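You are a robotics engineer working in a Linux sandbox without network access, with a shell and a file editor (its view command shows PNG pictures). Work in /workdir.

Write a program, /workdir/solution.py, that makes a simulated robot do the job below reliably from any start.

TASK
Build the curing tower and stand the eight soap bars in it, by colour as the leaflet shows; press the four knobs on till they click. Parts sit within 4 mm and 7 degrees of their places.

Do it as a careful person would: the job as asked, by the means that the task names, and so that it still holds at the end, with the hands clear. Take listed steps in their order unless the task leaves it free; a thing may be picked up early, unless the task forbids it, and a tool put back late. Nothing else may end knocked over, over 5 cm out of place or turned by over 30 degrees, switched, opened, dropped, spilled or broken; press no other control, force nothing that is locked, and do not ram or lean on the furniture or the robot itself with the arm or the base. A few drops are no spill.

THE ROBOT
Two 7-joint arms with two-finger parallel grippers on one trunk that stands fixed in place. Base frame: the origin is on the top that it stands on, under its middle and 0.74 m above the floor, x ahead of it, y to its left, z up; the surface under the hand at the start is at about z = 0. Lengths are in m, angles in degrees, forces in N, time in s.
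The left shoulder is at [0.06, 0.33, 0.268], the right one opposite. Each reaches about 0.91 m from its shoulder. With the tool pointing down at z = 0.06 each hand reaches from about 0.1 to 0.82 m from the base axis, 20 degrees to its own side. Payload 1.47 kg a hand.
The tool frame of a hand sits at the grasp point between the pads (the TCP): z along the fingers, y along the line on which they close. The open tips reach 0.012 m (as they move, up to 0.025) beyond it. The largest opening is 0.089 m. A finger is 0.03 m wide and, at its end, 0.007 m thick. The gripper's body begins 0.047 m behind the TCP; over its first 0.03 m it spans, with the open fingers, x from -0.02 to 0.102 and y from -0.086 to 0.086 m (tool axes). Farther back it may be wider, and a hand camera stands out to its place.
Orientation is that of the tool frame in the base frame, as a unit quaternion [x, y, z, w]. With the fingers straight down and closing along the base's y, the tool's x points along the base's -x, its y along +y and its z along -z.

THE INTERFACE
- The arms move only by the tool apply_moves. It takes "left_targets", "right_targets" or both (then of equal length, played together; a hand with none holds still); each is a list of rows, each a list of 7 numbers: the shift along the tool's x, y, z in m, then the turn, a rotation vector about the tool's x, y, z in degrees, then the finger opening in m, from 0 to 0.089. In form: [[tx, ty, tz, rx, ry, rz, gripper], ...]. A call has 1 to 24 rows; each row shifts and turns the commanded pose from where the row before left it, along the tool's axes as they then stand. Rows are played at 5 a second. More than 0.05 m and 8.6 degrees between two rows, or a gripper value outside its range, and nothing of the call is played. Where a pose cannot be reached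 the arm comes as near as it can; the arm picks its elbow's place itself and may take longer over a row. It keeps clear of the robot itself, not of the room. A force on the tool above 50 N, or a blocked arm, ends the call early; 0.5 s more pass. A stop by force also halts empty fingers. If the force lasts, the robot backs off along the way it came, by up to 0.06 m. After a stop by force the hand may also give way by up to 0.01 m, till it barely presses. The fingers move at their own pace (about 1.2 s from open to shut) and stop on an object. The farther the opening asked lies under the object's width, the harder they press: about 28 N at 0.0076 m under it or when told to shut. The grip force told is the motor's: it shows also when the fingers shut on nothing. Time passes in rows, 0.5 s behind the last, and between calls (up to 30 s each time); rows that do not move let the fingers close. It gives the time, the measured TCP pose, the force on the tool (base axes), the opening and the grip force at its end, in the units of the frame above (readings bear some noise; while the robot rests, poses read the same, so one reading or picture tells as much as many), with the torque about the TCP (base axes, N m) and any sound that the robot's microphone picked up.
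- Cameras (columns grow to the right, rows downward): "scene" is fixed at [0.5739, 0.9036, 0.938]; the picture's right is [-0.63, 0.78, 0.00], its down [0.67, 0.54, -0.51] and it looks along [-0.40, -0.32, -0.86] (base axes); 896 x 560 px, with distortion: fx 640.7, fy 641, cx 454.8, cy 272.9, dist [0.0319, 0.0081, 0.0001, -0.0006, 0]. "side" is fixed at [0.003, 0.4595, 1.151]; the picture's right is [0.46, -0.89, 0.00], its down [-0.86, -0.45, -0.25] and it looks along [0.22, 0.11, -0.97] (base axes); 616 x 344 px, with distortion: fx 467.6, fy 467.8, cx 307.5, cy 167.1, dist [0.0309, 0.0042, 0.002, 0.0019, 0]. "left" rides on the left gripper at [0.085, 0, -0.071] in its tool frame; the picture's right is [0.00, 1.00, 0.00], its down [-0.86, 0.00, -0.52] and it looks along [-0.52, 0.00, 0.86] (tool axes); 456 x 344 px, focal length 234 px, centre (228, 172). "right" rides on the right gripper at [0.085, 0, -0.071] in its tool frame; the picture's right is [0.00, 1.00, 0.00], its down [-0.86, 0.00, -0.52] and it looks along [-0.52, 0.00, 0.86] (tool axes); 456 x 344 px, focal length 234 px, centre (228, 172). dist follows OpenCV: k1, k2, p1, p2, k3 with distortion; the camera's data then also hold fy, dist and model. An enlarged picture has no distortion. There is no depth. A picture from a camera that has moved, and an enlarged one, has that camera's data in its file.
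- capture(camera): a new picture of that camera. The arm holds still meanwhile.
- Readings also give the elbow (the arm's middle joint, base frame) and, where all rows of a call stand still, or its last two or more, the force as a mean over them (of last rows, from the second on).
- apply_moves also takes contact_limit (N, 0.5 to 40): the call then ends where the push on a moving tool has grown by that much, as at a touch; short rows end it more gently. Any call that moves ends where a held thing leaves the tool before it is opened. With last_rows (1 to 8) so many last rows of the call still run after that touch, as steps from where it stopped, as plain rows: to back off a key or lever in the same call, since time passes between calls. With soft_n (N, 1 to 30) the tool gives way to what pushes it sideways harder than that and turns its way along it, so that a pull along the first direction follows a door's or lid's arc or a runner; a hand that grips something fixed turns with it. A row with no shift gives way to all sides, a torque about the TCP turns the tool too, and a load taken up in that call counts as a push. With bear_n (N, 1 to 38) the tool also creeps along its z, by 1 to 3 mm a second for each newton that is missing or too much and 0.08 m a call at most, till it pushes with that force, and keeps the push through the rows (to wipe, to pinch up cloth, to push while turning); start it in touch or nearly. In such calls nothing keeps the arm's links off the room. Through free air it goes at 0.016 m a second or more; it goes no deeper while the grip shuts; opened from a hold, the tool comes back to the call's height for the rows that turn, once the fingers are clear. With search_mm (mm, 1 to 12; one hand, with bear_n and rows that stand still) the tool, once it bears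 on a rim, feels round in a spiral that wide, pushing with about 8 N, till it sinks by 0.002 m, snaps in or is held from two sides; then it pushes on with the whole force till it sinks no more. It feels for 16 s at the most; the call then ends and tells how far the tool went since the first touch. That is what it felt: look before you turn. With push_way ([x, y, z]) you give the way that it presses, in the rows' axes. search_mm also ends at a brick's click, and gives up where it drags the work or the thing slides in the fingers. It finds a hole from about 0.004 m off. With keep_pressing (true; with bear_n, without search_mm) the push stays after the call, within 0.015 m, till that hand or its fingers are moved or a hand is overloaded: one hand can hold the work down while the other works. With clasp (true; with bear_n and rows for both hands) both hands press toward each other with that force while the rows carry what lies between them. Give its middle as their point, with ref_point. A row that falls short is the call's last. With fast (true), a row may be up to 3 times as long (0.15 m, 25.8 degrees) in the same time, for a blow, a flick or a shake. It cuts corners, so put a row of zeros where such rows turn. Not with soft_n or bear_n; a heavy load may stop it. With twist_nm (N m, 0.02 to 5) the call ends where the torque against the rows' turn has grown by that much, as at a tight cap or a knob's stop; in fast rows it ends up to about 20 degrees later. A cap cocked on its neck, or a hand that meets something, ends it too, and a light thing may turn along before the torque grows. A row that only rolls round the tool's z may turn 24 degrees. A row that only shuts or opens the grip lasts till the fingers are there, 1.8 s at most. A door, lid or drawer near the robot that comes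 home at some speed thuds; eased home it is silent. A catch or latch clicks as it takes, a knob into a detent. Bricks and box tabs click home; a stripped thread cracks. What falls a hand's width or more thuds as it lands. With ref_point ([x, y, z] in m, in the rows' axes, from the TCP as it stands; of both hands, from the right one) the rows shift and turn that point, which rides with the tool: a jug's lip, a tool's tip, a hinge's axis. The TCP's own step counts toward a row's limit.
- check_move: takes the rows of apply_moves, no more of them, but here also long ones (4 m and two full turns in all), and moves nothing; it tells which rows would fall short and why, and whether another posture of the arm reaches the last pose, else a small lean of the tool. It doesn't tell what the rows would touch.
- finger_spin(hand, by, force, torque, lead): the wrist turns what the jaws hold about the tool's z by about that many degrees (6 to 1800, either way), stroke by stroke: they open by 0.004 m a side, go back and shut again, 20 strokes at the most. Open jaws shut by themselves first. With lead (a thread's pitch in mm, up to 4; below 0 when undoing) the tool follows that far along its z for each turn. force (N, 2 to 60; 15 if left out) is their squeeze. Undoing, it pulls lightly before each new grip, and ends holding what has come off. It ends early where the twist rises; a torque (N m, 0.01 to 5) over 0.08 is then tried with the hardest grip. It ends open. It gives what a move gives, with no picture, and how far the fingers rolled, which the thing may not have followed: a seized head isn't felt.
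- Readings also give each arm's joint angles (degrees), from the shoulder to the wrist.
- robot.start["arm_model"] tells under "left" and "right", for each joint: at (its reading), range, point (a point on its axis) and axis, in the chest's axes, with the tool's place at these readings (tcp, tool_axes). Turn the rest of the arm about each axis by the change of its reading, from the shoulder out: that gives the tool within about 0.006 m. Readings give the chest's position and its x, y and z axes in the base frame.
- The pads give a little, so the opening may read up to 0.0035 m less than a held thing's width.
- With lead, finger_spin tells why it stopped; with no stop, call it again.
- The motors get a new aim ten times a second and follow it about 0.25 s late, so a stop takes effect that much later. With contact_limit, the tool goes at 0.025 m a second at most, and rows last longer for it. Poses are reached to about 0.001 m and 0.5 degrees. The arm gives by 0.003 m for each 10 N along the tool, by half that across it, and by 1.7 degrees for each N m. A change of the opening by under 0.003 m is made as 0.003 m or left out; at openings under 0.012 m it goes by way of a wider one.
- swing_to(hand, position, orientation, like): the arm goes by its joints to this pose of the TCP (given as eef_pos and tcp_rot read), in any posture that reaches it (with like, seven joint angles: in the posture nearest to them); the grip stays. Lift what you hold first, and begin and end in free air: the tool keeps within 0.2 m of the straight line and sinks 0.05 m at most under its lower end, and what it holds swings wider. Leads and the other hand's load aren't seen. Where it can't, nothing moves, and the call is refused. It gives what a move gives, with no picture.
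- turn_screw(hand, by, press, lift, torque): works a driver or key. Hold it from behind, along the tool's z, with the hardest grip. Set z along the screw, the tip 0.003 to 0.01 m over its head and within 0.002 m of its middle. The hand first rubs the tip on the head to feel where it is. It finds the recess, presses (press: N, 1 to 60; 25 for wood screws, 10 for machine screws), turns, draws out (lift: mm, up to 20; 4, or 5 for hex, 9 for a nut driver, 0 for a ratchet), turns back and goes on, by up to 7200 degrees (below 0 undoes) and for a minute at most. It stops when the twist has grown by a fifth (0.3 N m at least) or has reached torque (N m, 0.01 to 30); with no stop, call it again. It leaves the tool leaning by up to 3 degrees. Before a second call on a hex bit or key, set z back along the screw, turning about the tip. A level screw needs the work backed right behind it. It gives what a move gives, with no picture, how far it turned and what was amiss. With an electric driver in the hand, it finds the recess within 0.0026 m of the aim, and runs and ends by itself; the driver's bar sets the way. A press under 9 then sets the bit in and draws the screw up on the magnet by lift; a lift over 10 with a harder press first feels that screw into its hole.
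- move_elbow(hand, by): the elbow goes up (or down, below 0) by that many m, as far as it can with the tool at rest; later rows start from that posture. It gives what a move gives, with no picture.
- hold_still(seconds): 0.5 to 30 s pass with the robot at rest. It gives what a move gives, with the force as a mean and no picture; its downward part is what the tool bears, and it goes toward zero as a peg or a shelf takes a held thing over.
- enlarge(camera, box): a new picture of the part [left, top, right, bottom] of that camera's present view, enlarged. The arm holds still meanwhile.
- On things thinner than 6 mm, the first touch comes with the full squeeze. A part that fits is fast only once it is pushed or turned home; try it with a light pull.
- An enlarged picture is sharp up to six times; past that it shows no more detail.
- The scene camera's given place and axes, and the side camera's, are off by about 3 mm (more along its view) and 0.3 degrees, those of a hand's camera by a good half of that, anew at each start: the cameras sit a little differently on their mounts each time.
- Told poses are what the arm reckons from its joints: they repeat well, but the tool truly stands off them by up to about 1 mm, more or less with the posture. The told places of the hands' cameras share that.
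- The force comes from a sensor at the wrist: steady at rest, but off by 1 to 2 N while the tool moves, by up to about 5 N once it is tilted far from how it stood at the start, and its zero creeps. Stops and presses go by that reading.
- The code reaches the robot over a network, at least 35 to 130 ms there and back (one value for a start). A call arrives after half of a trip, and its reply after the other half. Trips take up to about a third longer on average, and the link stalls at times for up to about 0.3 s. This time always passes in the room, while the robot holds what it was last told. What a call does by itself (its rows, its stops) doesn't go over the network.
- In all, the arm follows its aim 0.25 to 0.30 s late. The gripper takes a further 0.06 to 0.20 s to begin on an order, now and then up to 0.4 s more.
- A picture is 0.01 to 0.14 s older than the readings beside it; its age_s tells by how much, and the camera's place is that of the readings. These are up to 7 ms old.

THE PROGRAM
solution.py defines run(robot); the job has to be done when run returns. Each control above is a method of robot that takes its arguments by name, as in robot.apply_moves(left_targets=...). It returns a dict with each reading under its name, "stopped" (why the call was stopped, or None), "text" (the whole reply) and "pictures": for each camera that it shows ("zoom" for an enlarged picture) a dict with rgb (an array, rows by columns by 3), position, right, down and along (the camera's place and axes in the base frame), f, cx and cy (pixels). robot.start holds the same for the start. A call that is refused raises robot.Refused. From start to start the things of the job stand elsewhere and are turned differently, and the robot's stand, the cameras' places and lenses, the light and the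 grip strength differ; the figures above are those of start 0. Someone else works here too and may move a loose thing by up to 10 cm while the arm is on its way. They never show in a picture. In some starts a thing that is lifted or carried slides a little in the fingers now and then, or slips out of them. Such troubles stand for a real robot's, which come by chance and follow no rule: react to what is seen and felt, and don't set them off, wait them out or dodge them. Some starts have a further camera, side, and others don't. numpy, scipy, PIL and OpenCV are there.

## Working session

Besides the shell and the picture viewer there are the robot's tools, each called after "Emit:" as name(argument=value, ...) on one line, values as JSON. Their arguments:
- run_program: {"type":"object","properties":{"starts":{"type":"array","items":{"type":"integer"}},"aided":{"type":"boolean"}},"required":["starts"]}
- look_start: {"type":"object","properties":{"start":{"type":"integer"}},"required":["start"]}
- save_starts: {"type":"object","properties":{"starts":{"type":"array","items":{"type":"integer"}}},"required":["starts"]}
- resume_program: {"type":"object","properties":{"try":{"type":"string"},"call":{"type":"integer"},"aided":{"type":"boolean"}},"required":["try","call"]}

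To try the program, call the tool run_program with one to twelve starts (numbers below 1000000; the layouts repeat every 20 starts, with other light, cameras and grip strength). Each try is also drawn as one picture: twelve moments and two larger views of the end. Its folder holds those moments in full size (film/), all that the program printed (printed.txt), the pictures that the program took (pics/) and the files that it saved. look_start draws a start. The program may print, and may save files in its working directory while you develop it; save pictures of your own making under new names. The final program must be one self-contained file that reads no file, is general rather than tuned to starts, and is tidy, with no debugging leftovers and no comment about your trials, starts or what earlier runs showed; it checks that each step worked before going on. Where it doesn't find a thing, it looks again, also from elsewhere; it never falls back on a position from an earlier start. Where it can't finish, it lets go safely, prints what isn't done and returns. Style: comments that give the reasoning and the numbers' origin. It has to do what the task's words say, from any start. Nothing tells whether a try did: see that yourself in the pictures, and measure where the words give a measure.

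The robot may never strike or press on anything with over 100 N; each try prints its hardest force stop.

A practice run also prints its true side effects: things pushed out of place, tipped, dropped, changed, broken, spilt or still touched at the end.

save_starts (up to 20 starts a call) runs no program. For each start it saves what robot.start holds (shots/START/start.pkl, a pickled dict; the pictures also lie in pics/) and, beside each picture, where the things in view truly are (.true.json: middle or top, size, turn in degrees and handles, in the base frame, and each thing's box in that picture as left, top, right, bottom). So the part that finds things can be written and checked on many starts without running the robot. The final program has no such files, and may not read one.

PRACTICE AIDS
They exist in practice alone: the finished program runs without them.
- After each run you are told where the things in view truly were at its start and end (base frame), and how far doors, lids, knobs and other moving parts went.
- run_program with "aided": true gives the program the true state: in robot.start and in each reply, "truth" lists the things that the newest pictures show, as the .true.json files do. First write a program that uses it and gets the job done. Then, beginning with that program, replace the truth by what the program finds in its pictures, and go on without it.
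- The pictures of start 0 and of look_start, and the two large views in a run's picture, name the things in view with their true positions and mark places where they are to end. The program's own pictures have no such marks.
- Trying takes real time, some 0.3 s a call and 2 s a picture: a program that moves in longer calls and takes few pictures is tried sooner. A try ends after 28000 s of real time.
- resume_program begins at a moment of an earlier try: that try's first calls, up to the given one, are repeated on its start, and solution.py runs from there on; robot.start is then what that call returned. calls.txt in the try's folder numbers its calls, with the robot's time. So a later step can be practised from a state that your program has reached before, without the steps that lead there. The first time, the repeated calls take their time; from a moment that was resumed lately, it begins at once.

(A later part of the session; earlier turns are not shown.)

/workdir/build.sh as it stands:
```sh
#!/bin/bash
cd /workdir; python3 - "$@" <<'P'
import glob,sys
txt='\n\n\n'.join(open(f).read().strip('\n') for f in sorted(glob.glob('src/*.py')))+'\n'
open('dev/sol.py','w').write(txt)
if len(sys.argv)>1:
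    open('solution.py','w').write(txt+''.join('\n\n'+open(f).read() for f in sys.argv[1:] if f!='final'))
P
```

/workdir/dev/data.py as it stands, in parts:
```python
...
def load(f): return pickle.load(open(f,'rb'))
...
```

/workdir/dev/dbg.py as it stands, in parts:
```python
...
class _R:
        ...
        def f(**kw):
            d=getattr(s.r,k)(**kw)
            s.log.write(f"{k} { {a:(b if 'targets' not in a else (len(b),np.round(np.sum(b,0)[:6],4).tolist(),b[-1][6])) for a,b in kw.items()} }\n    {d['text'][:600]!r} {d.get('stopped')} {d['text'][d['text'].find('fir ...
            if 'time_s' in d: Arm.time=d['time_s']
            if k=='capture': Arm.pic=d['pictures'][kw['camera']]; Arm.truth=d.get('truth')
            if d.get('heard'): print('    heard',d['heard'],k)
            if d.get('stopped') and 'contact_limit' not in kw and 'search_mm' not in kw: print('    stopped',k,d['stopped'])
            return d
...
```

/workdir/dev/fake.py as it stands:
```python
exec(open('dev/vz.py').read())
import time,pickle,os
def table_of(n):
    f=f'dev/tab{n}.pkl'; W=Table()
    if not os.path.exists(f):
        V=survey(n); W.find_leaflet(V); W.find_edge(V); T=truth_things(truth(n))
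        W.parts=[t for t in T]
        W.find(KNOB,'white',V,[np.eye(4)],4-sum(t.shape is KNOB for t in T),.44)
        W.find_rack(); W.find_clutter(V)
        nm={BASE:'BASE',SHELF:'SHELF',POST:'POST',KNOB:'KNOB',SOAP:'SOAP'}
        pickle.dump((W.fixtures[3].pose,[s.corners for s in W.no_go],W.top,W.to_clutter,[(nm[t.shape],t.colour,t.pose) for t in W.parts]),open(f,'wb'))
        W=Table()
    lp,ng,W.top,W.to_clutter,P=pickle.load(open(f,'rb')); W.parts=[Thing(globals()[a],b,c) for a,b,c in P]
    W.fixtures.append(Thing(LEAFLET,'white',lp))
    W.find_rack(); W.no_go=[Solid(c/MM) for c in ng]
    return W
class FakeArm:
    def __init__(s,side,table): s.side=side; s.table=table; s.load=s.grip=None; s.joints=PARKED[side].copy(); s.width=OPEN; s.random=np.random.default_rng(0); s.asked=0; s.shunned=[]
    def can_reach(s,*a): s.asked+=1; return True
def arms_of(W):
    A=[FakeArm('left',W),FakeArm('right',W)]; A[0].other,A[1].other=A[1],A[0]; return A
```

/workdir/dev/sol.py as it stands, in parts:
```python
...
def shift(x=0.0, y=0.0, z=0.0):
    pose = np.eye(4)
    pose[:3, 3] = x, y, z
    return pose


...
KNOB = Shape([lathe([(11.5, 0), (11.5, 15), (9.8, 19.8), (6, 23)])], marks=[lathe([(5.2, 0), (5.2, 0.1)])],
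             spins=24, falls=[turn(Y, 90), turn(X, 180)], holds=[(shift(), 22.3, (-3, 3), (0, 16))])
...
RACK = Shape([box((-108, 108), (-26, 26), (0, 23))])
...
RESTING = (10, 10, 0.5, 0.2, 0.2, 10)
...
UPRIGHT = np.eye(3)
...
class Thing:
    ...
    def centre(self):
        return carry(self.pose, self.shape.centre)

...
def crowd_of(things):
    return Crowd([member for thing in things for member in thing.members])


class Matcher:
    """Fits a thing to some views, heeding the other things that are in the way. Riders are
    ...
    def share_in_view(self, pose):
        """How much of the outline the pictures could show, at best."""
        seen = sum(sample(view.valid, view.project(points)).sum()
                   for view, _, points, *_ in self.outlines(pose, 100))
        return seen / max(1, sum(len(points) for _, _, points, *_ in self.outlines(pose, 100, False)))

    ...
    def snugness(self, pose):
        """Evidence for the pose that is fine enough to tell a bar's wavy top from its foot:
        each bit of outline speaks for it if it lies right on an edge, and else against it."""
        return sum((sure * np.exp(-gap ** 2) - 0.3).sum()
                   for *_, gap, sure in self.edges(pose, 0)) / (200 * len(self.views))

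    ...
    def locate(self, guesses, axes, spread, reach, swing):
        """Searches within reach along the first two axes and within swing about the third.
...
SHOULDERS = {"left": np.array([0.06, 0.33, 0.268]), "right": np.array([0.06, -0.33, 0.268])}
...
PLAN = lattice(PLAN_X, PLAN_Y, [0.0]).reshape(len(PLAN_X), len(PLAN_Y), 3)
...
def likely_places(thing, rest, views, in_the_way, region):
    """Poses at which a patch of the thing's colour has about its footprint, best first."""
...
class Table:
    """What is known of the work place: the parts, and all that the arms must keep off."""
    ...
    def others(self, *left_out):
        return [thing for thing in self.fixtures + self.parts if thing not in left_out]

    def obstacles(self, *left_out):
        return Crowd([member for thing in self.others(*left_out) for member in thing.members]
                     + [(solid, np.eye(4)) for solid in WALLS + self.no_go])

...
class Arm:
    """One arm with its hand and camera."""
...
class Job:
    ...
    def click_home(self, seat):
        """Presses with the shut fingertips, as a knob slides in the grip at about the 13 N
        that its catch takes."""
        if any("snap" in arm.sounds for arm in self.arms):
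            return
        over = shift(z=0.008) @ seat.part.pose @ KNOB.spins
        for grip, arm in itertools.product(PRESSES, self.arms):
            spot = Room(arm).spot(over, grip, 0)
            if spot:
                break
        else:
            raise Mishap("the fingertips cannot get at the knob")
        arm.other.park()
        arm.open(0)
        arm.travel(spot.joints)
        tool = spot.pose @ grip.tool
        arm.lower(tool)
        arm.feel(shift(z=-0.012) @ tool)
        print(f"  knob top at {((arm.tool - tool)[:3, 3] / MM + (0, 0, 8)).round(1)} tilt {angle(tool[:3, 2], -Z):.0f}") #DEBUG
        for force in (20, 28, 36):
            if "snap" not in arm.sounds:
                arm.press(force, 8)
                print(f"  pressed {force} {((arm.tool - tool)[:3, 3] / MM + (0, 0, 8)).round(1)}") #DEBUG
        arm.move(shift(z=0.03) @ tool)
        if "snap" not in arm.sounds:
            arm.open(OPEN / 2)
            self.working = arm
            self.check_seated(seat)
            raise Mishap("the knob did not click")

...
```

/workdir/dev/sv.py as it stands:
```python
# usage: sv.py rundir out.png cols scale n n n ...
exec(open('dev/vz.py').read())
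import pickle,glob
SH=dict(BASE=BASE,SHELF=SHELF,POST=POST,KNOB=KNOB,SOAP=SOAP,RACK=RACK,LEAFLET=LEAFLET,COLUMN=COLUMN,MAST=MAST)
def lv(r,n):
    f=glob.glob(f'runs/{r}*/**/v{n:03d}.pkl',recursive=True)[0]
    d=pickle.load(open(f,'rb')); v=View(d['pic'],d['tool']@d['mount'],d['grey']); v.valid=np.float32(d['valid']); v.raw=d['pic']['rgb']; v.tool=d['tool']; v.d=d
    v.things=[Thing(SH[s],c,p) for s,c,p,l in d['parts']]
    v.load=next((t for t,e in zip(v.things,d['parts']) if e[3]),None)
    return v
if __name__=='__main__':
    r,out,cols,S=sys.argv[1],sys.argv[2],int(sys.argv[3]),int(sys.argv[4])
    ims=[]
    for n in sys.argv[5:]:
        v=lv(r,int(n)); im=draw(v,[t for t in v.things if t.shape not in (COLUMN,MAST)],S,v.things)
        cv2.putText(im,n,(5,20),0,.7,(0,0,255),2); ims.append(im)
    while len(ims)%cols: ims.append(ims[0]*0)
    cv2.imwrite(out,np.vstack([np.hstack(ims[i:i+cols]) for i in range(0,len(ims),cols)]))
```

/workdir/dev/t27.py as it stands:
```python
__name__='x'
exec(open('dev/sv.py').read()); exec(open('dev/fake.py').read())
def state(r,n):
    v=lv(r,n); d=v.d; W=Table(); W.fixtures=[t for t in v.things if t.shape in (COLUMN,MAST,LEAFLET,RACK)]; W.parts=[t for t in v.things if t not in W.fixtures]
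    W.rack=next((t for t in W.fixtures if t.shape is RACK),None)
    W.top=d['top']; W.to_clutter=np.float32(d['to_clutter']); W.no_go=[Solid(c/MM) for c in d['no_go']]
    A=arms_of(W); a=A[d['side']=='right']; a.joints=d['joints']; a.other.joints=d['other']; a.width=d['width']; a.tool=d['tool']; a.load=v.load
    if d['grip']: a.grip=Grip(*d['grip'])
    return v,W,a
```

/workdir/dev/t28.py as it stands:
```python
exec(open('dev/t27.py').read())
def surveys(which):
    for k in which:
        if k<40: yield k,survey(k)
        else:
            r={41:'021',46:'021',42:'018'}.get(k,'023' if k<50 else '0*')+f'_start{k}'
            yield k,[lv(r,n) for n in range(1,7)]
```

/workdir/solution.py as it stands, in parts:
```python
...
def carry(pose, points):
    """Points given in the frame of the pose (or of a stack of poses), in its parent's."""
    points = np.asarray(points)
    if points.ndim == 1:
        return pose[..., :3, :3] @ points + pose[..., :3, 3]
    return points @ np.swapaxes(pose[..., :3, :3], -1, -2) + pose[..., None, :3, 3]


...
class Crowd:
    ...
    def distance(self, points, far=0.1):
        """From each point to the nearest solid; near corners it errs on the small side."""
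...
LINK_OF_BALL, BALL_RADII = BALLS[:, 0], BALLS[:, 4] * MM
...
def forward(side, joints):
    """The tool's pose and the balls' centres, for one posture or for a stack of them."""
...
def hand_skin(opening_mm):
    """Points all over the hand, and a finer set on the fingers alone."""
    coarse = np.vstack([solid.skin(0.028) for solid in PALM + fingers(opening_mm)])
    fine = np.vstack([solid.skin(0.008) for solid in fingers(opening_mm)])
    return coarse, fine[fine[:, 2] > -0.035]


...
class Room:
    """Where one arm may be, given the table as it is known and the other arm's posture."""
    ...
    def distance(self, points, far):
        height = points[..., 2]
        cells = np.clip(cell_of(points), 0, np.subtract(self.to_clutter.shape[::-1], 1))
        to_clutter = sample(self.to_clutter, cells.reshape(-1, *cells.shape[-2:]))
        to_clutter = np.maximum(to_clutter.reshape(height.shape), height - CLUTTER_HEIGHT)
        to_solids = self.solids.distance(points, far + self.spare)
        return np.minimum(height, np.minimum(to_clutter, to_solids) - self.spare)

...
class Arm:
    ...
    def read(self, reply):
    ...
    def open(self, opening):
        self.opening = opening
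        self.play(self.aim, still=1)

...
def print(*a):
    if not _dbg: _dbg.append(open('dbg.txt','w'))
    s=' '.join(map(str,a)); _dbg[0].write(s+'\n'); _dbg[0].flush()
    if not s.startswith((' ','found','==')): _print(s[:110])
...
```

View /tmp/a.png

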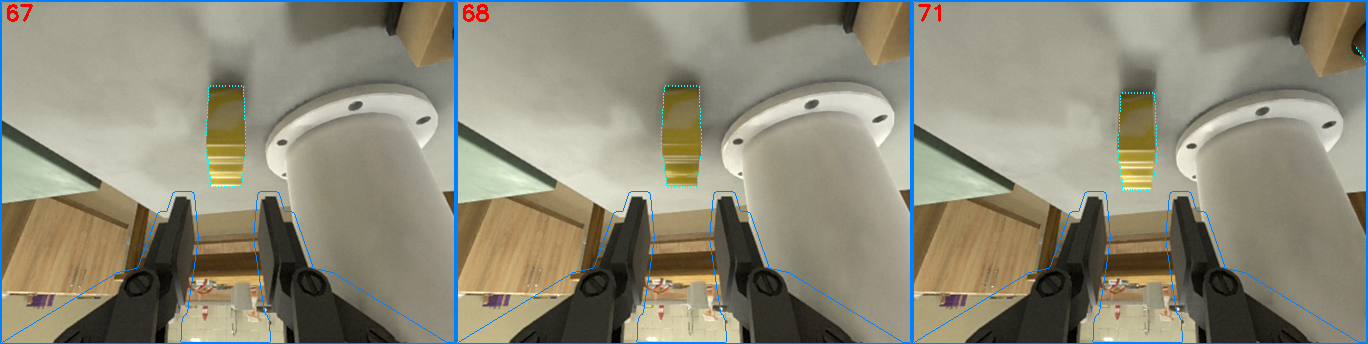

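```bash
cd /workdir; export OMP_NUM_THREADS=1; cat runs/013*/solution.py | tail -42; ls runs/013*; cat > /tmp/x.py <<'E'
exec(open('dev/t27.py').read())
v,W,a=state('025_start58',56); R=Room(a,a.other.joints)
def cl(q,w):
    tools,balls=forward('left',np.array(q,float)[None]); hand=hand_skin(w)[0]; H=carry(tools,hand)[0]; d=R.columns.distance(H[None])[0]
    th=norm(H[:,None]-balls[0][None,LINK_OF_BALL<=3],axis=-1)-BALL_RADII[LINK_OF_BALL<=3]; i,j=np.unravel_index(th.argmin(),th.shape)
    return tools[0,:3,3]*1000,'col',round(d.min()*1000),hand[d.argmin()]*1000,H[d.argmin()]*1000,'self',round(th.min()*1000),hand[i]*1000,j
np.set_printoptions(precision=0)
for q,w in (([10.2, -51.4, -28.3, 174.6, -30.7, 85.8, -6.8],34),([51.6, -94.2, -66.7, 168.3, -53.0, 125.6, -149.0],34),([-5.8, -81.3, 25.4, 171.2, 16.0, 94.1, 117.5],0),([-7.6, -81.9, 25.5, 170.3, 16.0, 95.4, 116.2],0),([54.1, -51.8, -54.2, 177.8, -38.9, 72.0, 30.5],23),([143.4, 95.1, -154.5, 164.8, 26.8, 108.8, -50.7],0)):
    print(*cl(q,w))
E
python /tmp/x.py
```

```text
def strain(joints):
    """How awkward a posture is: elbow out of the upright plane, a joint near its end."""
    near_end = ramp(np.minimum(joints - LOWEST, HIGHEST - joints), 20, 0).sum(-1)
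    return np.radians(joints) ** 2 @ (0.02, 0.02, 0.6, 0, 0.2, 0, 0.02) + near_end


@lru_cache(None)
def hand_skin(opening_mm, spacing):
    """Points all over the hand."""
    return np.vstack([solid.skin(spacing) for solid in PALM + fingers(opening_mm)])


def self_clearance(tools, balls, hand):
    """For each posture, how near the wrist and the hand come to the links before them."""
    to_hand = norm(carry(tools, hand)[:, :, None] - balls[:, None, LINK_OF_BALL <= 3], axis=-1)
    low, far = LINK_OF_BALL <= 1, LINK_OF_BALL >= 4
    to_wrist = norm(balls[:, far, None] - balls[:, None, low], axis=-1) - BALL_RADII[far, None]
    return np.minimum((to_hand - BALL_RADII[LINK_OF_BALL <= 3]).min((1, 2)),
                      (to_wrist - BALL_RADII[low]).min((1, 2)))


import pickle
def run(robot):
    rng=np.random.default_rng(1); d=robot.start; out=[]
    def tool(d,s):
        T=np.eye(4); T[:3,:3]=Rotation.from_quat(d[s+'_tcp_rot']).as_matrix(); T[:3,3]=d[s+'_eef_pos']; return T
    DOWN=turn(Y,180)
    for k in range(420):
        side='left' if k<260 or k>=380 else 'right'
        a=rng.uniform(-180,180) if k<260 else rng.uniform(-120,20); r=rng.uniform(.09,.2)
        c=SHOULDERS['left'][:2] if k<320 else np.zeros(2)
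        if k>=320: a=rng.uniform(-150,150); r=rng.uniform(.07,.16)
        p=np.r_[c+r*np.array([np.cos(np.radians(a)),np.sin(np.radians(a))]),rng.choice([.028,.052,.1,.15])]
        T=shift(*p)@turn(Z,rng.uniform(-180,180))@DOWN@turn(Y,rng.choice([0,0,15,-15,30,-30]))
        D=inv(tool(d,side))@T
        try: t=robot.check_move(**{side+'_targets':[[float(v) for v in [*D[:3,3],*turn_of(D),0.034]]]})['text']
        except robot.Refused as e: t='REFUSED '+str(e)
        out.append((side,T,t))
    pickle.dump((out,d['left_joint angles'],d['right_joint angles']),open('cm.pkl','wb'))
    print(out[0][2],out[1][2])
calls.txt
cm.pkl
film
film.png
pics
printed.txt
solution.py
[139. 409. 102.] col 29 [-11.  52. -31.] [131. 357. 134.] self 30 [-36.  50. -75.] 0
[140. 408. 101.] col 29 [ 11. -52. -31.] [132. 357. 133.] self 30 [ 36. -50. -75.] 0
[179. 300. 176.] col 36 [ 21. -50. -47.] [130. 286. 226.] self 16 [ 36. -50. -75.] 2
[178. 301. 181.] col 34 [ 21. -50. -47.] [129. 287. 231.] self 13 [ 36. -50. -75.] 2
[163. 299.  52.] col 38 [-15. -12.  25.] [143. 316.  35.] self 50 [-56.   0. -86.] 0
[181. 293. 218.] col 64 [-15.   2. -16.] [166. 296. 233.] self 27 [-56.   0. -86.] 1
```

```bash
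cd /workdir; grep -n '66[0-9]\.' runs/025_start58/calls.txt | cut -c1-150 | head -6; cat > dev/e5.py <<'E'
def run(robot):
    T=Table(); a=Arm(robot,'left',T); a.opening=0.0
    def probe(tag,op):
        for out in (0,.003,.006,.01):
            r=[]
            for h in (.015,.025,.035,.05,.07,.1,.15):
                g=shift(out,-.3*out,h)@a.tool; D=inv(a.tool)@g
                t=robot.check_move(left_targets=[[*map(float,D[:3,3]),0,0,0,op]])['text']
                r.append('x' if 'short' in t and 'body' in t else '.')
            print(tag,out,''.join(r))
        print(t[:300])
    probe('held',0.0)
    a.open(.034); probe('open',.034); probe('shut',0.0)
E
./build.sh dev/e5.py
```

```text
368:368 660.5 s apply_moves
369:369 662.2 s apply_moves
370:370 663.2 s apply_moves
371:371 665.9 s apply_moves
372:372 667.6 s apply_moves
373:373 669.5 s swing_to
```

Emit:
resume_program(try="025_start58", call=369)

```text
start 58: the program ran to its end; ended at 674 s after 85 calls; force stops 0; side effects: none; picture: runs/026_start58/film.png
truly, at the start (base frame, m): tower base middle [0.123, 0.578, 0.017], turned -175.0 degrees; slatted shelf middle [0.351, 0.491, 0.019], turned -98.0 degrees; tower post middle [0.245, 0.315, 0.066], turned -77.0 degrees; tower post middle [0.257, 0.265, 0.066], turned -77.0 degrees; tower post middle [0.268, 0.214, 0.066], turned -77.0 degrees; tower post middle [0.28, 0.163, 0.066], turned -77.0 degrees; purple soap bar middle [0.232, 0.677, 0.024], turned -75.0 degrees; green soap bar middle [0.376, 0.706, 0.024], turned -121.0 degrees; green soap bar middle [0.109, 0.768, 0.024], turned -70.0 degrees; purple soap bar middle [0.392, 0.777, 0.024], turned -93.0 degrees; yellow soap bar middle [0.127, 0.709,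 0.024], turned -100.0 degrees; pink soap bar middle [0.312, 0.792, 0.024], turned -157.0 degrees; pink soap bar middle [0.187, 0.763, 0.024], turned -95.0 degrees; yellow soap bar middle [0.344, 0.654, 0.024], turned 88.0 degrees; post knob middle [0.13, 0.484, 0.012], turned 135.0 degrees; post knob middle [0.159, 0.299, 0.012], turned 97.0 degrees
truly, at the end (base frame, m): tower base middle [0.123, 0.578, 0.017], turned -175.0 degrees; slatted shelf middle [0.123, 0.578, 0.123], turned 5.0 degrees; tower post middle [0.228, 0.617, 0.072], turned 32.0 degrees; tower post middle [0.018, 0.537, 0.072], turned 63.0 degrees; tower post middle [0.013, 0.599, 0.072], turned 58.0 degrees; tower post middle [0.233, 0.556, 0.072], turned 3.0 degrees; purple soap bar middle [0.057, 0.572, 0.041], turned 5.0 degrees; green soap bar middle [0.147, 0.58, 0.041], turned 5.0 degrees; green soap bar middle [0.099, 0.575, 0.041], turned -175.0 degrees; purple soap bar middle [0.189, 0.583, 0.041], turned -175.0 degrees; yellow soap bar middle [0.127, 0.709, 0.024], turned -100.0 degrees; pink soap bar middle [0.312, 0.792, 0.024], turned -157.0 degrees; pink soap bar middle [0.187, 0.763, 0.024], turned -95.0 degrees; yellow soap bar middle [0.344, 0.654, 0.024], turned 88.0 degrees; post knob middle [0.13, 0.484, 0.012], turned 135.0 degrees; post knob middle [0.159, 0.3, 0.012], turned 97.0 degrees
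held 0 .......
held 0.003 .......
held 0.006 .......
held 0.01 .......
every row is in reach
open 0 .......
open 0.003 .......
open 0.006 .......
open 0.01 .......
every row is in reach
shut 0 .......
shut 0.003 .......
shut 0.006 .......
shut 0.01 .......
every row is in reach
```

```bash
cd /workdir; cat > dev/e5.py <<'E'
def run(robot):
    T=Table(); a=Arm(robot,'left',T); a.opening=0.0; t0=a.tool.copy()
    for n in (1,2,3,4,5,8,14):
        print(n,robot.check_move(left_targets=[[-.0261/n,0,-.0629/n,0,0,0,0.0]]*n)['text'][:200])
    for n in (4,):
        r=robot.apply_moves(left_targets=[[-.0261/n,0,-.0629/n,0,0,0,0.0]]*n); print(r['left_eef_pos'],r['left_joint angles'],[l for l in r['text'].split('\n') if 'reach' in l])
    a.read(r); a.aim=a.tool
    for out in (0,.003,.01,.02):
        g=shift(out,-.3*out,.045)@a.tool; D=inv(a.tool)@g
        print(out,robot.check_move(left_targets=[[*map(float,D[:3,3]/3),0,0,0,0.0]]*3)['text'][:300])
E
./build.sh dev/e5.py
```

```text
(no output)
```

Emit:
resume_program(try="025_start58", call=369)

```text
start 58: the program ran to its end; ended at 665 s after 12 calls; force stops 0; side effects: tw knob1 is still touched; picture: runs/027_start58/film.png
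truly, at the start (base frame, m): tower base middle [0.123, 0.578, 0.017], turned -175.0 degrees; slatted shelf middle [0.351, 0.491, 0.019], turned -98.0 degrees; tower post middle [0.245, 0.315, 0.066], turned -77.0 degrees; tower post middle [0.257, 0.265, 0.066], turned -77.0 degrees; tower post middle [0.268, 0.214, 0.066], turned -77.0 degrees; tower post middle [0.28, 0.163, 0.066], turned -77.0 degrees; purple soap bar middle [0.232, 0.677, 0.024], turned -75.0 degrees; green soap bar middle [0.376, 0.706, 0.024], turned -121.0 degrees; green soap bar middle [0.109, 0.768, 0.024], turned -70.0 degrees; purple soap bar middle [0.392, 0.777, 0.024], turned -93.0 degrees; yellow soap bar middle [0.127, 0.709, 0.024], turned -100.0 degrees; pink soap bar middle [0.312, 0.792, 0.024], turned -157.0 degrees; pink soap bar middle [0.187, 0.763, 0.024], turned -95.0 degrees; yellow soap bar middle [0.344, 0.654, 0.024], turned 88.0 degrees; post knob middle [0.13, 0.484, 0.012], turned 135.0 degrees; post knob middle [0.159, 0.299, 0.012], turned 97.0 degrees
truly, at the end (base frame, m): tower base middle [0.123, 0.578, 0.017], turned -175.0 degrees; slatted shelf middle [0.123, 0.578, 0.123], turned 5.0 degrees; tower post middle [0.228, 0.617, 0.072], turned 32.0 degrees; tower post middle [0.018, 0.537, 0.072], turned 63.0 degrees; tower post middle [0.013, 0.599, 0.072], turned 58.0 degrees; tower post middle [0.233, 0.556, 0.072], turned 3.0 degrees; purple soap bar middle [0.057, 0.572, 0.041], turned 5.0 degrees; green soap bar middle [0.147, 0.58, 0.041], turned 5.0 degrees; green soap bar middle [0.099, 0.575, 0.041], turned -175.0 degrees; purple soap bar middle [0.189, 0.583, 0.041], turned -175.0 degrees; yellow soap bar middle [0.127, 0.709, 0.024],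 turned -100.0 degrees; pink soap bar middle [0.312, 0.792, 0.024], turned -157.0 degrees; pink soap bar middle [0.187, 0.763, 0.024], turned -95.0 degrees; yellow soap bar middle [0.344, 0.654, 0.024], turned 88.0 degrees; post knob middle [0.13, 0.484, 0.012], turned 135.0 degrees; post knob middle [0.16, 0.3, 0.033], turned 97.0 degrees
1 left hand would fall short: row 1 (row 1: the arm would meet the robot's body; short by 0.02 m and 0.0 degrees; another posture of the arm reaches the last pose)
2 left hand would fall short: row 2 (row 2: the arm would meet the robot's body; short by 0.008 m and 0.0 degrees; no clear posture reaches the last pose from here; it does with the tool turned by [13.0
3 left hand would fall short: row 3 (row 3: the arm would meet the robot's body; short by 0.018 m and 0.0 degrees; another posture of the arm reaches the last pose)
4 left hand would fall short: row 2, 3, 4 (row 2: the arm would meet the robot's body; short by 0.013 m and 0.0 degrees; another posture of the arm reaches the last pose)
5 every row is in reach
8 left hand would fall short: row 3, 4, 5, 6, 7, 8 (row 3: the arm would meet the robot's body; short by 0.005 m and 0.0 degrees; no clear posture reaches the last pose from here; it does with the tool 
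14 left hand would fall short: row 5, 6, 7, 8, 9, 10, 11, 12, 13, 14 (row 5: the arm would meet the robot's body; short by 0.004 m and 0.0 degrees; no clear posture reaches the last pose from here; it do
[0.1632, 0.2986, 0.0517] [54.2, -51.8, -54.3, 177.8, -39.0, 72.0, 30.5] ["left hand out of reach, approached as far as the arm can: row 2 (row 2: the arm would meet the robot's body; short by 0.013 m and 0.0 degrees)"]
0 every row is in reach
0.003 every row is in reach
0.01 every row is in reach
0.02 every row is in reach
```

```bash
cd /workdir; export OMP_NUM_THREADS=1; cat > /tmp/x.py <<'E'
exec(open('dev/t27.py').read())
v,W,a=state('025_start58',56); R=Room(a,a.other.joints)
out,_,_=pickle.load(open(glob.glob('runs/013*/cm.pkl')[0],'rb'))
rows=[]
for side,T,t in out[:320]:
    hand=hand_skin(34)[0]; H=carry(T,hand); d=R.columns.distance(H[None])[0]; r=norm((T[:3,3]-SHOULDERS['left'])[:2])
    ok='every row' in t or 'another posture of the arm reaches' in t
    if .022<d.min()<.05: rows.append((round(d.min()*1000),ok,side[0],round(r*1000),round(T[2,3]*1000),(hand[d.argmin()]*1000).round().astype(int).tolist()))
for x in sorted(rows):
    if not x[1] and x[0]>26 or x[1] and (x[0]<33 or x[3]<115): print(*x)
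E
python /tmp/x.py
```

```text
23 True l 125 150 [-29, -50, -61]
23 True l 133 100 [108, 16, -66]
23 True l 197 52 [108, -16, -104]
25 True l 127 150 [-36, -50, -75]
25 True l 128 150 [-29, -50, -61]
25 True l 131 150 [-36, -50, -75]
25 True l 133 150 [-36, -50, -75]
26 True l 100 150 [-15, -17, 24]
26 True l 130 28 [-56, 18, -123]
27 False l 182 28 [108, -16, -104]
27 False r 119 28 [-7, -69, -42]
27 True l 134 150 [36, 50, -75]
27 True l 168 28 [108, 16, -104]
28 False l 134 28 [36, -50, -150]
28 False l 139 28 [-7, 69, -42]
29 False l 136 28 [36, 50, -150]
29 True l 138 28 [-36, 50, -150]
29 True l 179 150 [108, 16, -104]
30 False l 110 150 [11, -52, -31]
30 False l 116 28 [11, -52, -31]
30 True l 139 100 [36, 50, -125]
31 False l 145 100 [-7, 69, -75]
31 False r 140 100 [-7, 69, -42]
31 True l 134 28 [108, 16, -66]
32 False l 166 28 [-56, 18, -123]
32 True l 186 28 [108, -16, -104]
34 False l 151 52 [-7, 69, -75]
34 False r 136 28 [-7, -69, -42]
35 False l 125 28 [11, -52, -31]
35 False l 144 100 [-7, 69, -42]
35 False r 142 28 [-36, 50, -150]
35 False r 162 52 [-36, 50, -150]
36 False l 125 100 [-7, 69, -42]
36 False l 146 100 [-7, -69, -42]
37 False l 148 150 [92, -16, -66]
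38 False r 162 100 [12, -50, -150]
40 False r 192 150 [-36, -50, -125]
42 False l 160 100 [-7, 69, -75]
48 False r 135 52 [11, 52, -31]
```

```bash
cd /workdir; export OMP_NUM_THREADS=1; grep -h 'found white' runs/02[345]*/dbg.txt | awk '{print $NF}' | sort -n | head -12 | tr '\n' ' '; echo; grep 'found white' runs/024_start51/dbg.txt runs/023_start47/dbg.txt| cut -d: -f2; grep -h 'review white 0.00' runs/02[345]*/dbg.txt | awk '{print $7}' | sort -n | head -14 | tr '\n' ' '; python dev/sv.py 024_start51 /tmp/a.png 3 1 1 2 4 49 51 52
```

```text
0.05 0.05 0.05 0.07 0.17 0.17 0.25 0.26 0.29 0.45 0.65 0.69 
found white [0.371 0.105 0.012] up 1.0 score 0.88
found white [0.097 0.196 0.012] up 1.0 score 0.87
found white [0.315 0.196 0.012] up 1.0 score 0.84
found white [ 0.338 -0.253  0.011] up 1.0 score 0.65
found white [0.144 0.25  0.012] up 1.0 score 0.05
found white [0.164 0.221 0.012] up 1.0 score 0.17
found white [0.148 0.174 0.012] up 1.0 score 0.90
found white [0.369 0.167 0.012] up 1.0 score 0.87
found white [-0.026  0.161  0.012] up 1.0 score 0.84
found white [0.142 0.067 0.011] up 1.0 score 0.82
found white [0.306 0.193 0.011] up 1.0 score 0.25
0.20 0.39 0.54 0.59 0.59 0.61 0.62 0.67 0.68 0.68 0.70 0.72 0.72 0.72 
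```

View /tmp/a.png

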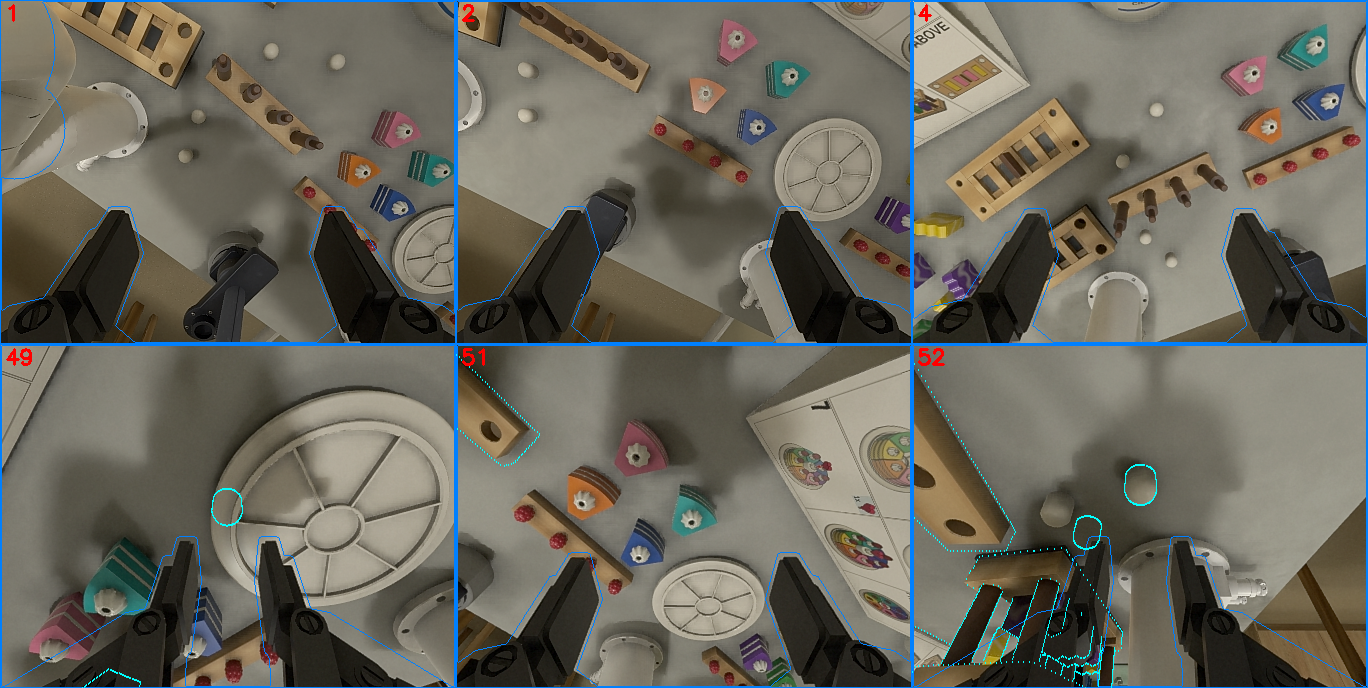

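```bash
cd /workdir; export OMP_NUM_THREADS=1; ./build.sh; sed -i "s/'023' if k<50 else '0\*'/'023' if k<50 else '024' if k<55 else '025' if k<60 else '0*'/" dev/t28.py; cat > dev/t29.py <<'E'
exec(open('dev/t28.py').read())
for k,V in surveys(map(int,sys.argv[1:])):
    W=table_of(20+k%20); K=[p for p in W.parts if p.shape is KNOB]; W.parts=[p for p in W.parts if p.shape is not KNOB]; W.fixtures=[f for f in W.fixtures if f.shape is not RACK]
    th=Thing(KNOB,'white'); bare=W.top&(W.obstacles().distance(PLAN+.012*Z)>.01); m=Matcher(th,V,W.others()); out=[]
    for i,g in enumerate(likely_places(th,np.eye(4),V,crowd_of(W.others()),bare)[:16]):
        p,s=m.locate([g],UPRIGHT,RESTING,.012,180)
        nv=sum(Matcher(th,[v],W.others()).share_in_view(p)>.5 for v in V); sn=m.snugness(p)*len(V)/max(nv,1)
        if s>.5 and all(norm(p[:2,3]-o[3])>.01 for o in out): out.append((s,sn,i,p[:2,3],nv))
    print(k,' '.join(f"{'T' if any(norm(q.centre[:2]-c)<.008 for q in K) else '?'}{i}:{s:.2f}/{sn:.2f}/{nv}"+('' if any(norm(q.centre[:2]-c)<.008 for q in K) else str((c*1000).round().astype(int).tolist())) for s,sn,i,c,nv in sorted(out,key=lambda o:-o[0])[:6]),flush=True)
E
(python dev/t29.py 28 31 33 39 41 42 43 44 45 46 47 48 > /tmp/o1 & python dev/t29.py $(seq 49 59) > /tmp/o2; wait); cat /tmp/o1 /tmp/o2
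```

```text
28 ?15:0.85/0.01/0[532, 720] T6:0.79/0.07/4 T1:0.77/-0.01/3 T0:0.75/0.06/5 ?9:0.57/-0.44/1[348, -268]
31 T8:0.84/0.14/4 T1:0.82/0.10/5 ?10:0.81/0.12/4[96, 196] T0:0.77/0.04/5
33 T1:0.83/0.06/4 T3:0.81/0.26/4 T0:0.74/0.11/5 T2:0.73/-0.27/1
39 T2:0.82/0.13/4 ?8:0.79/0.16/4[121, 180] T7:0.78/0.06/3 T0:0.77/0.18/4 ?14:0.55/-0.44/1[349, -266]
41 T3:0.88/0.07/4 T2:0.83/0.12/4 T0:0.77/-0.10/3 T1:0.72/-0.08/3
42 T2:0.84/0.13/4 T0:0.84/-0.02/3 T1:0.79/0.03/3 T3:0.73/-0.09/3 ?11:0.54/-0.14/2[333, -244]
43 T3:0.82/0.11/5 T0:0.82/-0.01/3 T1:0.81/-0.01/3 T2:0.71/-0.23/2 ?9:0.59/-0.09/2[335, -246] ?5:0.51/-0.23/3[257, -216]
44 T4:0.90/0.16/4 T0:0.76/0.01/3 T1:0.75/0.17/5 T2:0.72/-0.11/3 ?6:0.59/-0.28/1[335, -248] ?8:0.57/-0.21/3[281, -216]
45 T2:0.86/0.23/4 T0:0.79/0.10/3 T3:0.78/0.08/4 T1:0.76/0.02/4
46 T3:0.85/0.20/4 T2:0.84/0.18/4 T0:0.79/-0.02/3 T1:0.73/-0.01/4
47 T3:0.90/0.14/4 T1:0.87/-0.08/3 T2:0.84/0.13/3 T0:0.82/0.03/3 ?5:0.60/-0.29/1[338, -254] ?8:0.53/-0.25/3[258, -218]
48 T3:0.85/0.11/4 T2:0.84/0.17/4 T15:0.81/0.06/3 T0:0.76/-0.09/3 ?5:0.57/-0.15/2[331, -246]
49 T2:0.84/0.16/4 T0:0.83/-0.05/3 T3:0.80/0.23/5 T8:0.78/0.02/4 ?4:0.58/-0.34/2[239, -222] ?5:0.56/-0.15/2[338, -253]
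50 T3:0.85/0.14/4 T0:0.83/-0.05/3 T2:0.78/0.11/4 T1:0.74/-0.04/3
51 T0:0.88/-0.00/3 ?4:0.87/0.18/4[97, 196] T2:0.84/-0.24/2 ?1:0.65/-0.20/1[338, -253] ?5:0.55/-0.24/3[249, -219] ?8:0.53/-0.45/1[346, -266]
52 T2:0.85/0.13/4 T3:0.83/0.15/4 T1:0.73/-0.11/3 T0:0.71/-0.14/2
53 T0:0.85/-0.50/1 T1:0.83/-0.01/3 T3:0.82/0.24/4 T2:0.73/0.04/4
54 T1:0.86/0.14/4 T4:0.70/0.12/5 T0:0.69/-0.00/3 T12:0.66/-0.13/3 ?15:0.55/-0.34/2[186, -185] ?11:0.50/-0.16/3[337, -153]
55 T1:0.87/0.08/4 T5:0.83/0.12/4 T2:0.80/0.05/4 T0:0.69/-0.04/3
56 T7:0.92/0.23/5 T1:0.91/0.07/3 T0:0.85/-0.01/3 T2:0.81/0.19/4 ?12:0.52/-0.16/2[336, -249]
57 T3:0.83/0.15/4 T0:0.77/-0.01/4 T2:0.76/0.13/4 T1:0.73/0.05/4
58 T1:0.80/0.09/3 T8:0.72/0.12/4 T14:0.72/0.10/6 T0:0.71/-0.02/3
59 ?1:0.88/0.23/4[121, 181] T4:0.88/0.25/5 T0:0.84/0.20/4 ?9:0.59/-0.11/2[334, -247] ?3:0.52/-0.17/2[189, -276] ?7:0.51/-0.24/3[244, -215]
```

```bash
cd /workdir; grep -h -A3 'knob top' runs/024_start5[03]/dbg.txt runs/025_start5[89]/dbg.txt | grep -v '^--\|heard\|^==\|take' | tr -s ' ' | tr '\n' ' ' | sed 's/knob top/\n/g' | cut -c1-130; echo; grep -A1 "bear_n': 20" runs/024_start50/log.txt | head -2 | cut -c1-520; grep -h -B2 'knob top' runs/02[45]*/dbg.txt | grep -c snap;  grep -h 'pressed' runs/02[45]*/dbg.txt | awk '{print $2}' | sort | uniq -c
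```

```text
 
 at [ 0.6 -0.2 1.9] tilt 0  pressed 20 [ 3.5 -3.1 0.6]  MISS [ -3.2 3. -10.5]  
 at [ 0.7 -0.3 2.5] tilt 0  pressed 20 [ 3.2 -3.6 1. ]  MISS [ -2.9 3.2 -11.8]  
 at [0.7 0.4 2.1] tilt 0  pressed 20 [4.2 1.4 0.7]  MISS [ -3.8 -1.1 -11.8]  
 at [0.7 0.3 1.9] tilt 0  pressed 20 [2.7 1.1 0.1]  MISS [ -2.3 -1. -11.3]  
 at [ 0.5 -0.4 2.3] tilt 0  pressed 20 [ 2.5 -2.1 0.9]  MISS [ -1.8 2.2 -10.3]  
 at [ 0.4 -0.3 2.6] tilt 0  pressed 20 [ 2.7 -2.6 1. ]  MISS [ -2.1 2.2 -11.8]  
 at [0.7 0.7 1.9] tilt 0  pressed 20 [3.3 1.5 0.7]  MISS [ -3.2 -1.8 -11.5]  
 at [-0.1 0.5 1.8] tilt 0  pressed 20 [2.4 1.3 0.2]  MISS [ -2. -1.2 -10.7]  
 at [-0.4 0.9 1.9] tilt 0  pressed 20 [-0.3 3.5 0.4]  MISS [ 0.8 -3.5 -10.4]  
 at [ 0. -0.3 2.3] tilt 0  pressed 20 [-0.6 3.7 0.8]  MISS [ 0.5 -3.1 -11.3]  
 at [0.3 0.4 2.1] tilt 0  pressed 20 [2.6 2.9 0.8]  MISS [ -2.5 -2.6 -10.4]  
 at [0.3 0.3 2.2] tilt 0  pressed 20 [2.9 3.6 0.6]  MISS [ -2.8 -3.1 -11.3]  
 at [1.2 0.3 2.2] tilt 0  pressed 20 [ 3.8 -1.2 0.9]  MISS [ -3.2 1.1 -11.5]  
 at [-0.2 -0.1 6.9] tilt 10  pressed 20 [ 2.7 -2.3 0.6]  MISS [ -1.4 1.2 -25.2]  
 at [1.3 0.4 2.7] tilt 0  pressed 20 [3. 3.2 1.2]  MISS [ -2.7 -3.3 -11.9]  
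 at [ 1.4 -0.1 2.1] tilt 0  pressed 20 [2.9 2.9 0.6]  MISS [ -2.5 -3.3 -11.6] 

apply_moves {'left_targets': (9, [0.0, 0.0, 0.0, -0.0, 0.0, 0.0], 0.0), 'bear_n': 20, 'push_way': [0.0004583799970175276, 0.0019476145724805867, 0.9999979983406245]}
    'time_s: 460.9\nleft_eef_pos: [0.2609, 0.1879, 0.1674]\nleft_tcp_rot: [0.973, -0.229, 0.006, 0.001]\nleft_wrist_force: [-2.2, 0.1, 19.8]\nleft_mean force: [-1.94, -0.1, 17.34]\nleft_wrist_torque: [0.01, 0.1, 0.01]\nleft_grip_width: 0.0\nleft_grip_force: 22.0\nleft_joint angles: [33.8, -44.9, 1.4, 164.1, 1.1, 60.2, 7.8]\nleft_elbow: [-0.082, 0.4231, 0.5119]\nright_eef_pos: [0.3443, -0.6129, 0.3468]\nright_tcp_rot: [0.925, -0.38, 0.0, 0.0]\nright_wrist_force: [0.0, 0.4, -0.7]\nright_mean force: [0.08, 0.41, -0.65
0
     40 20
```

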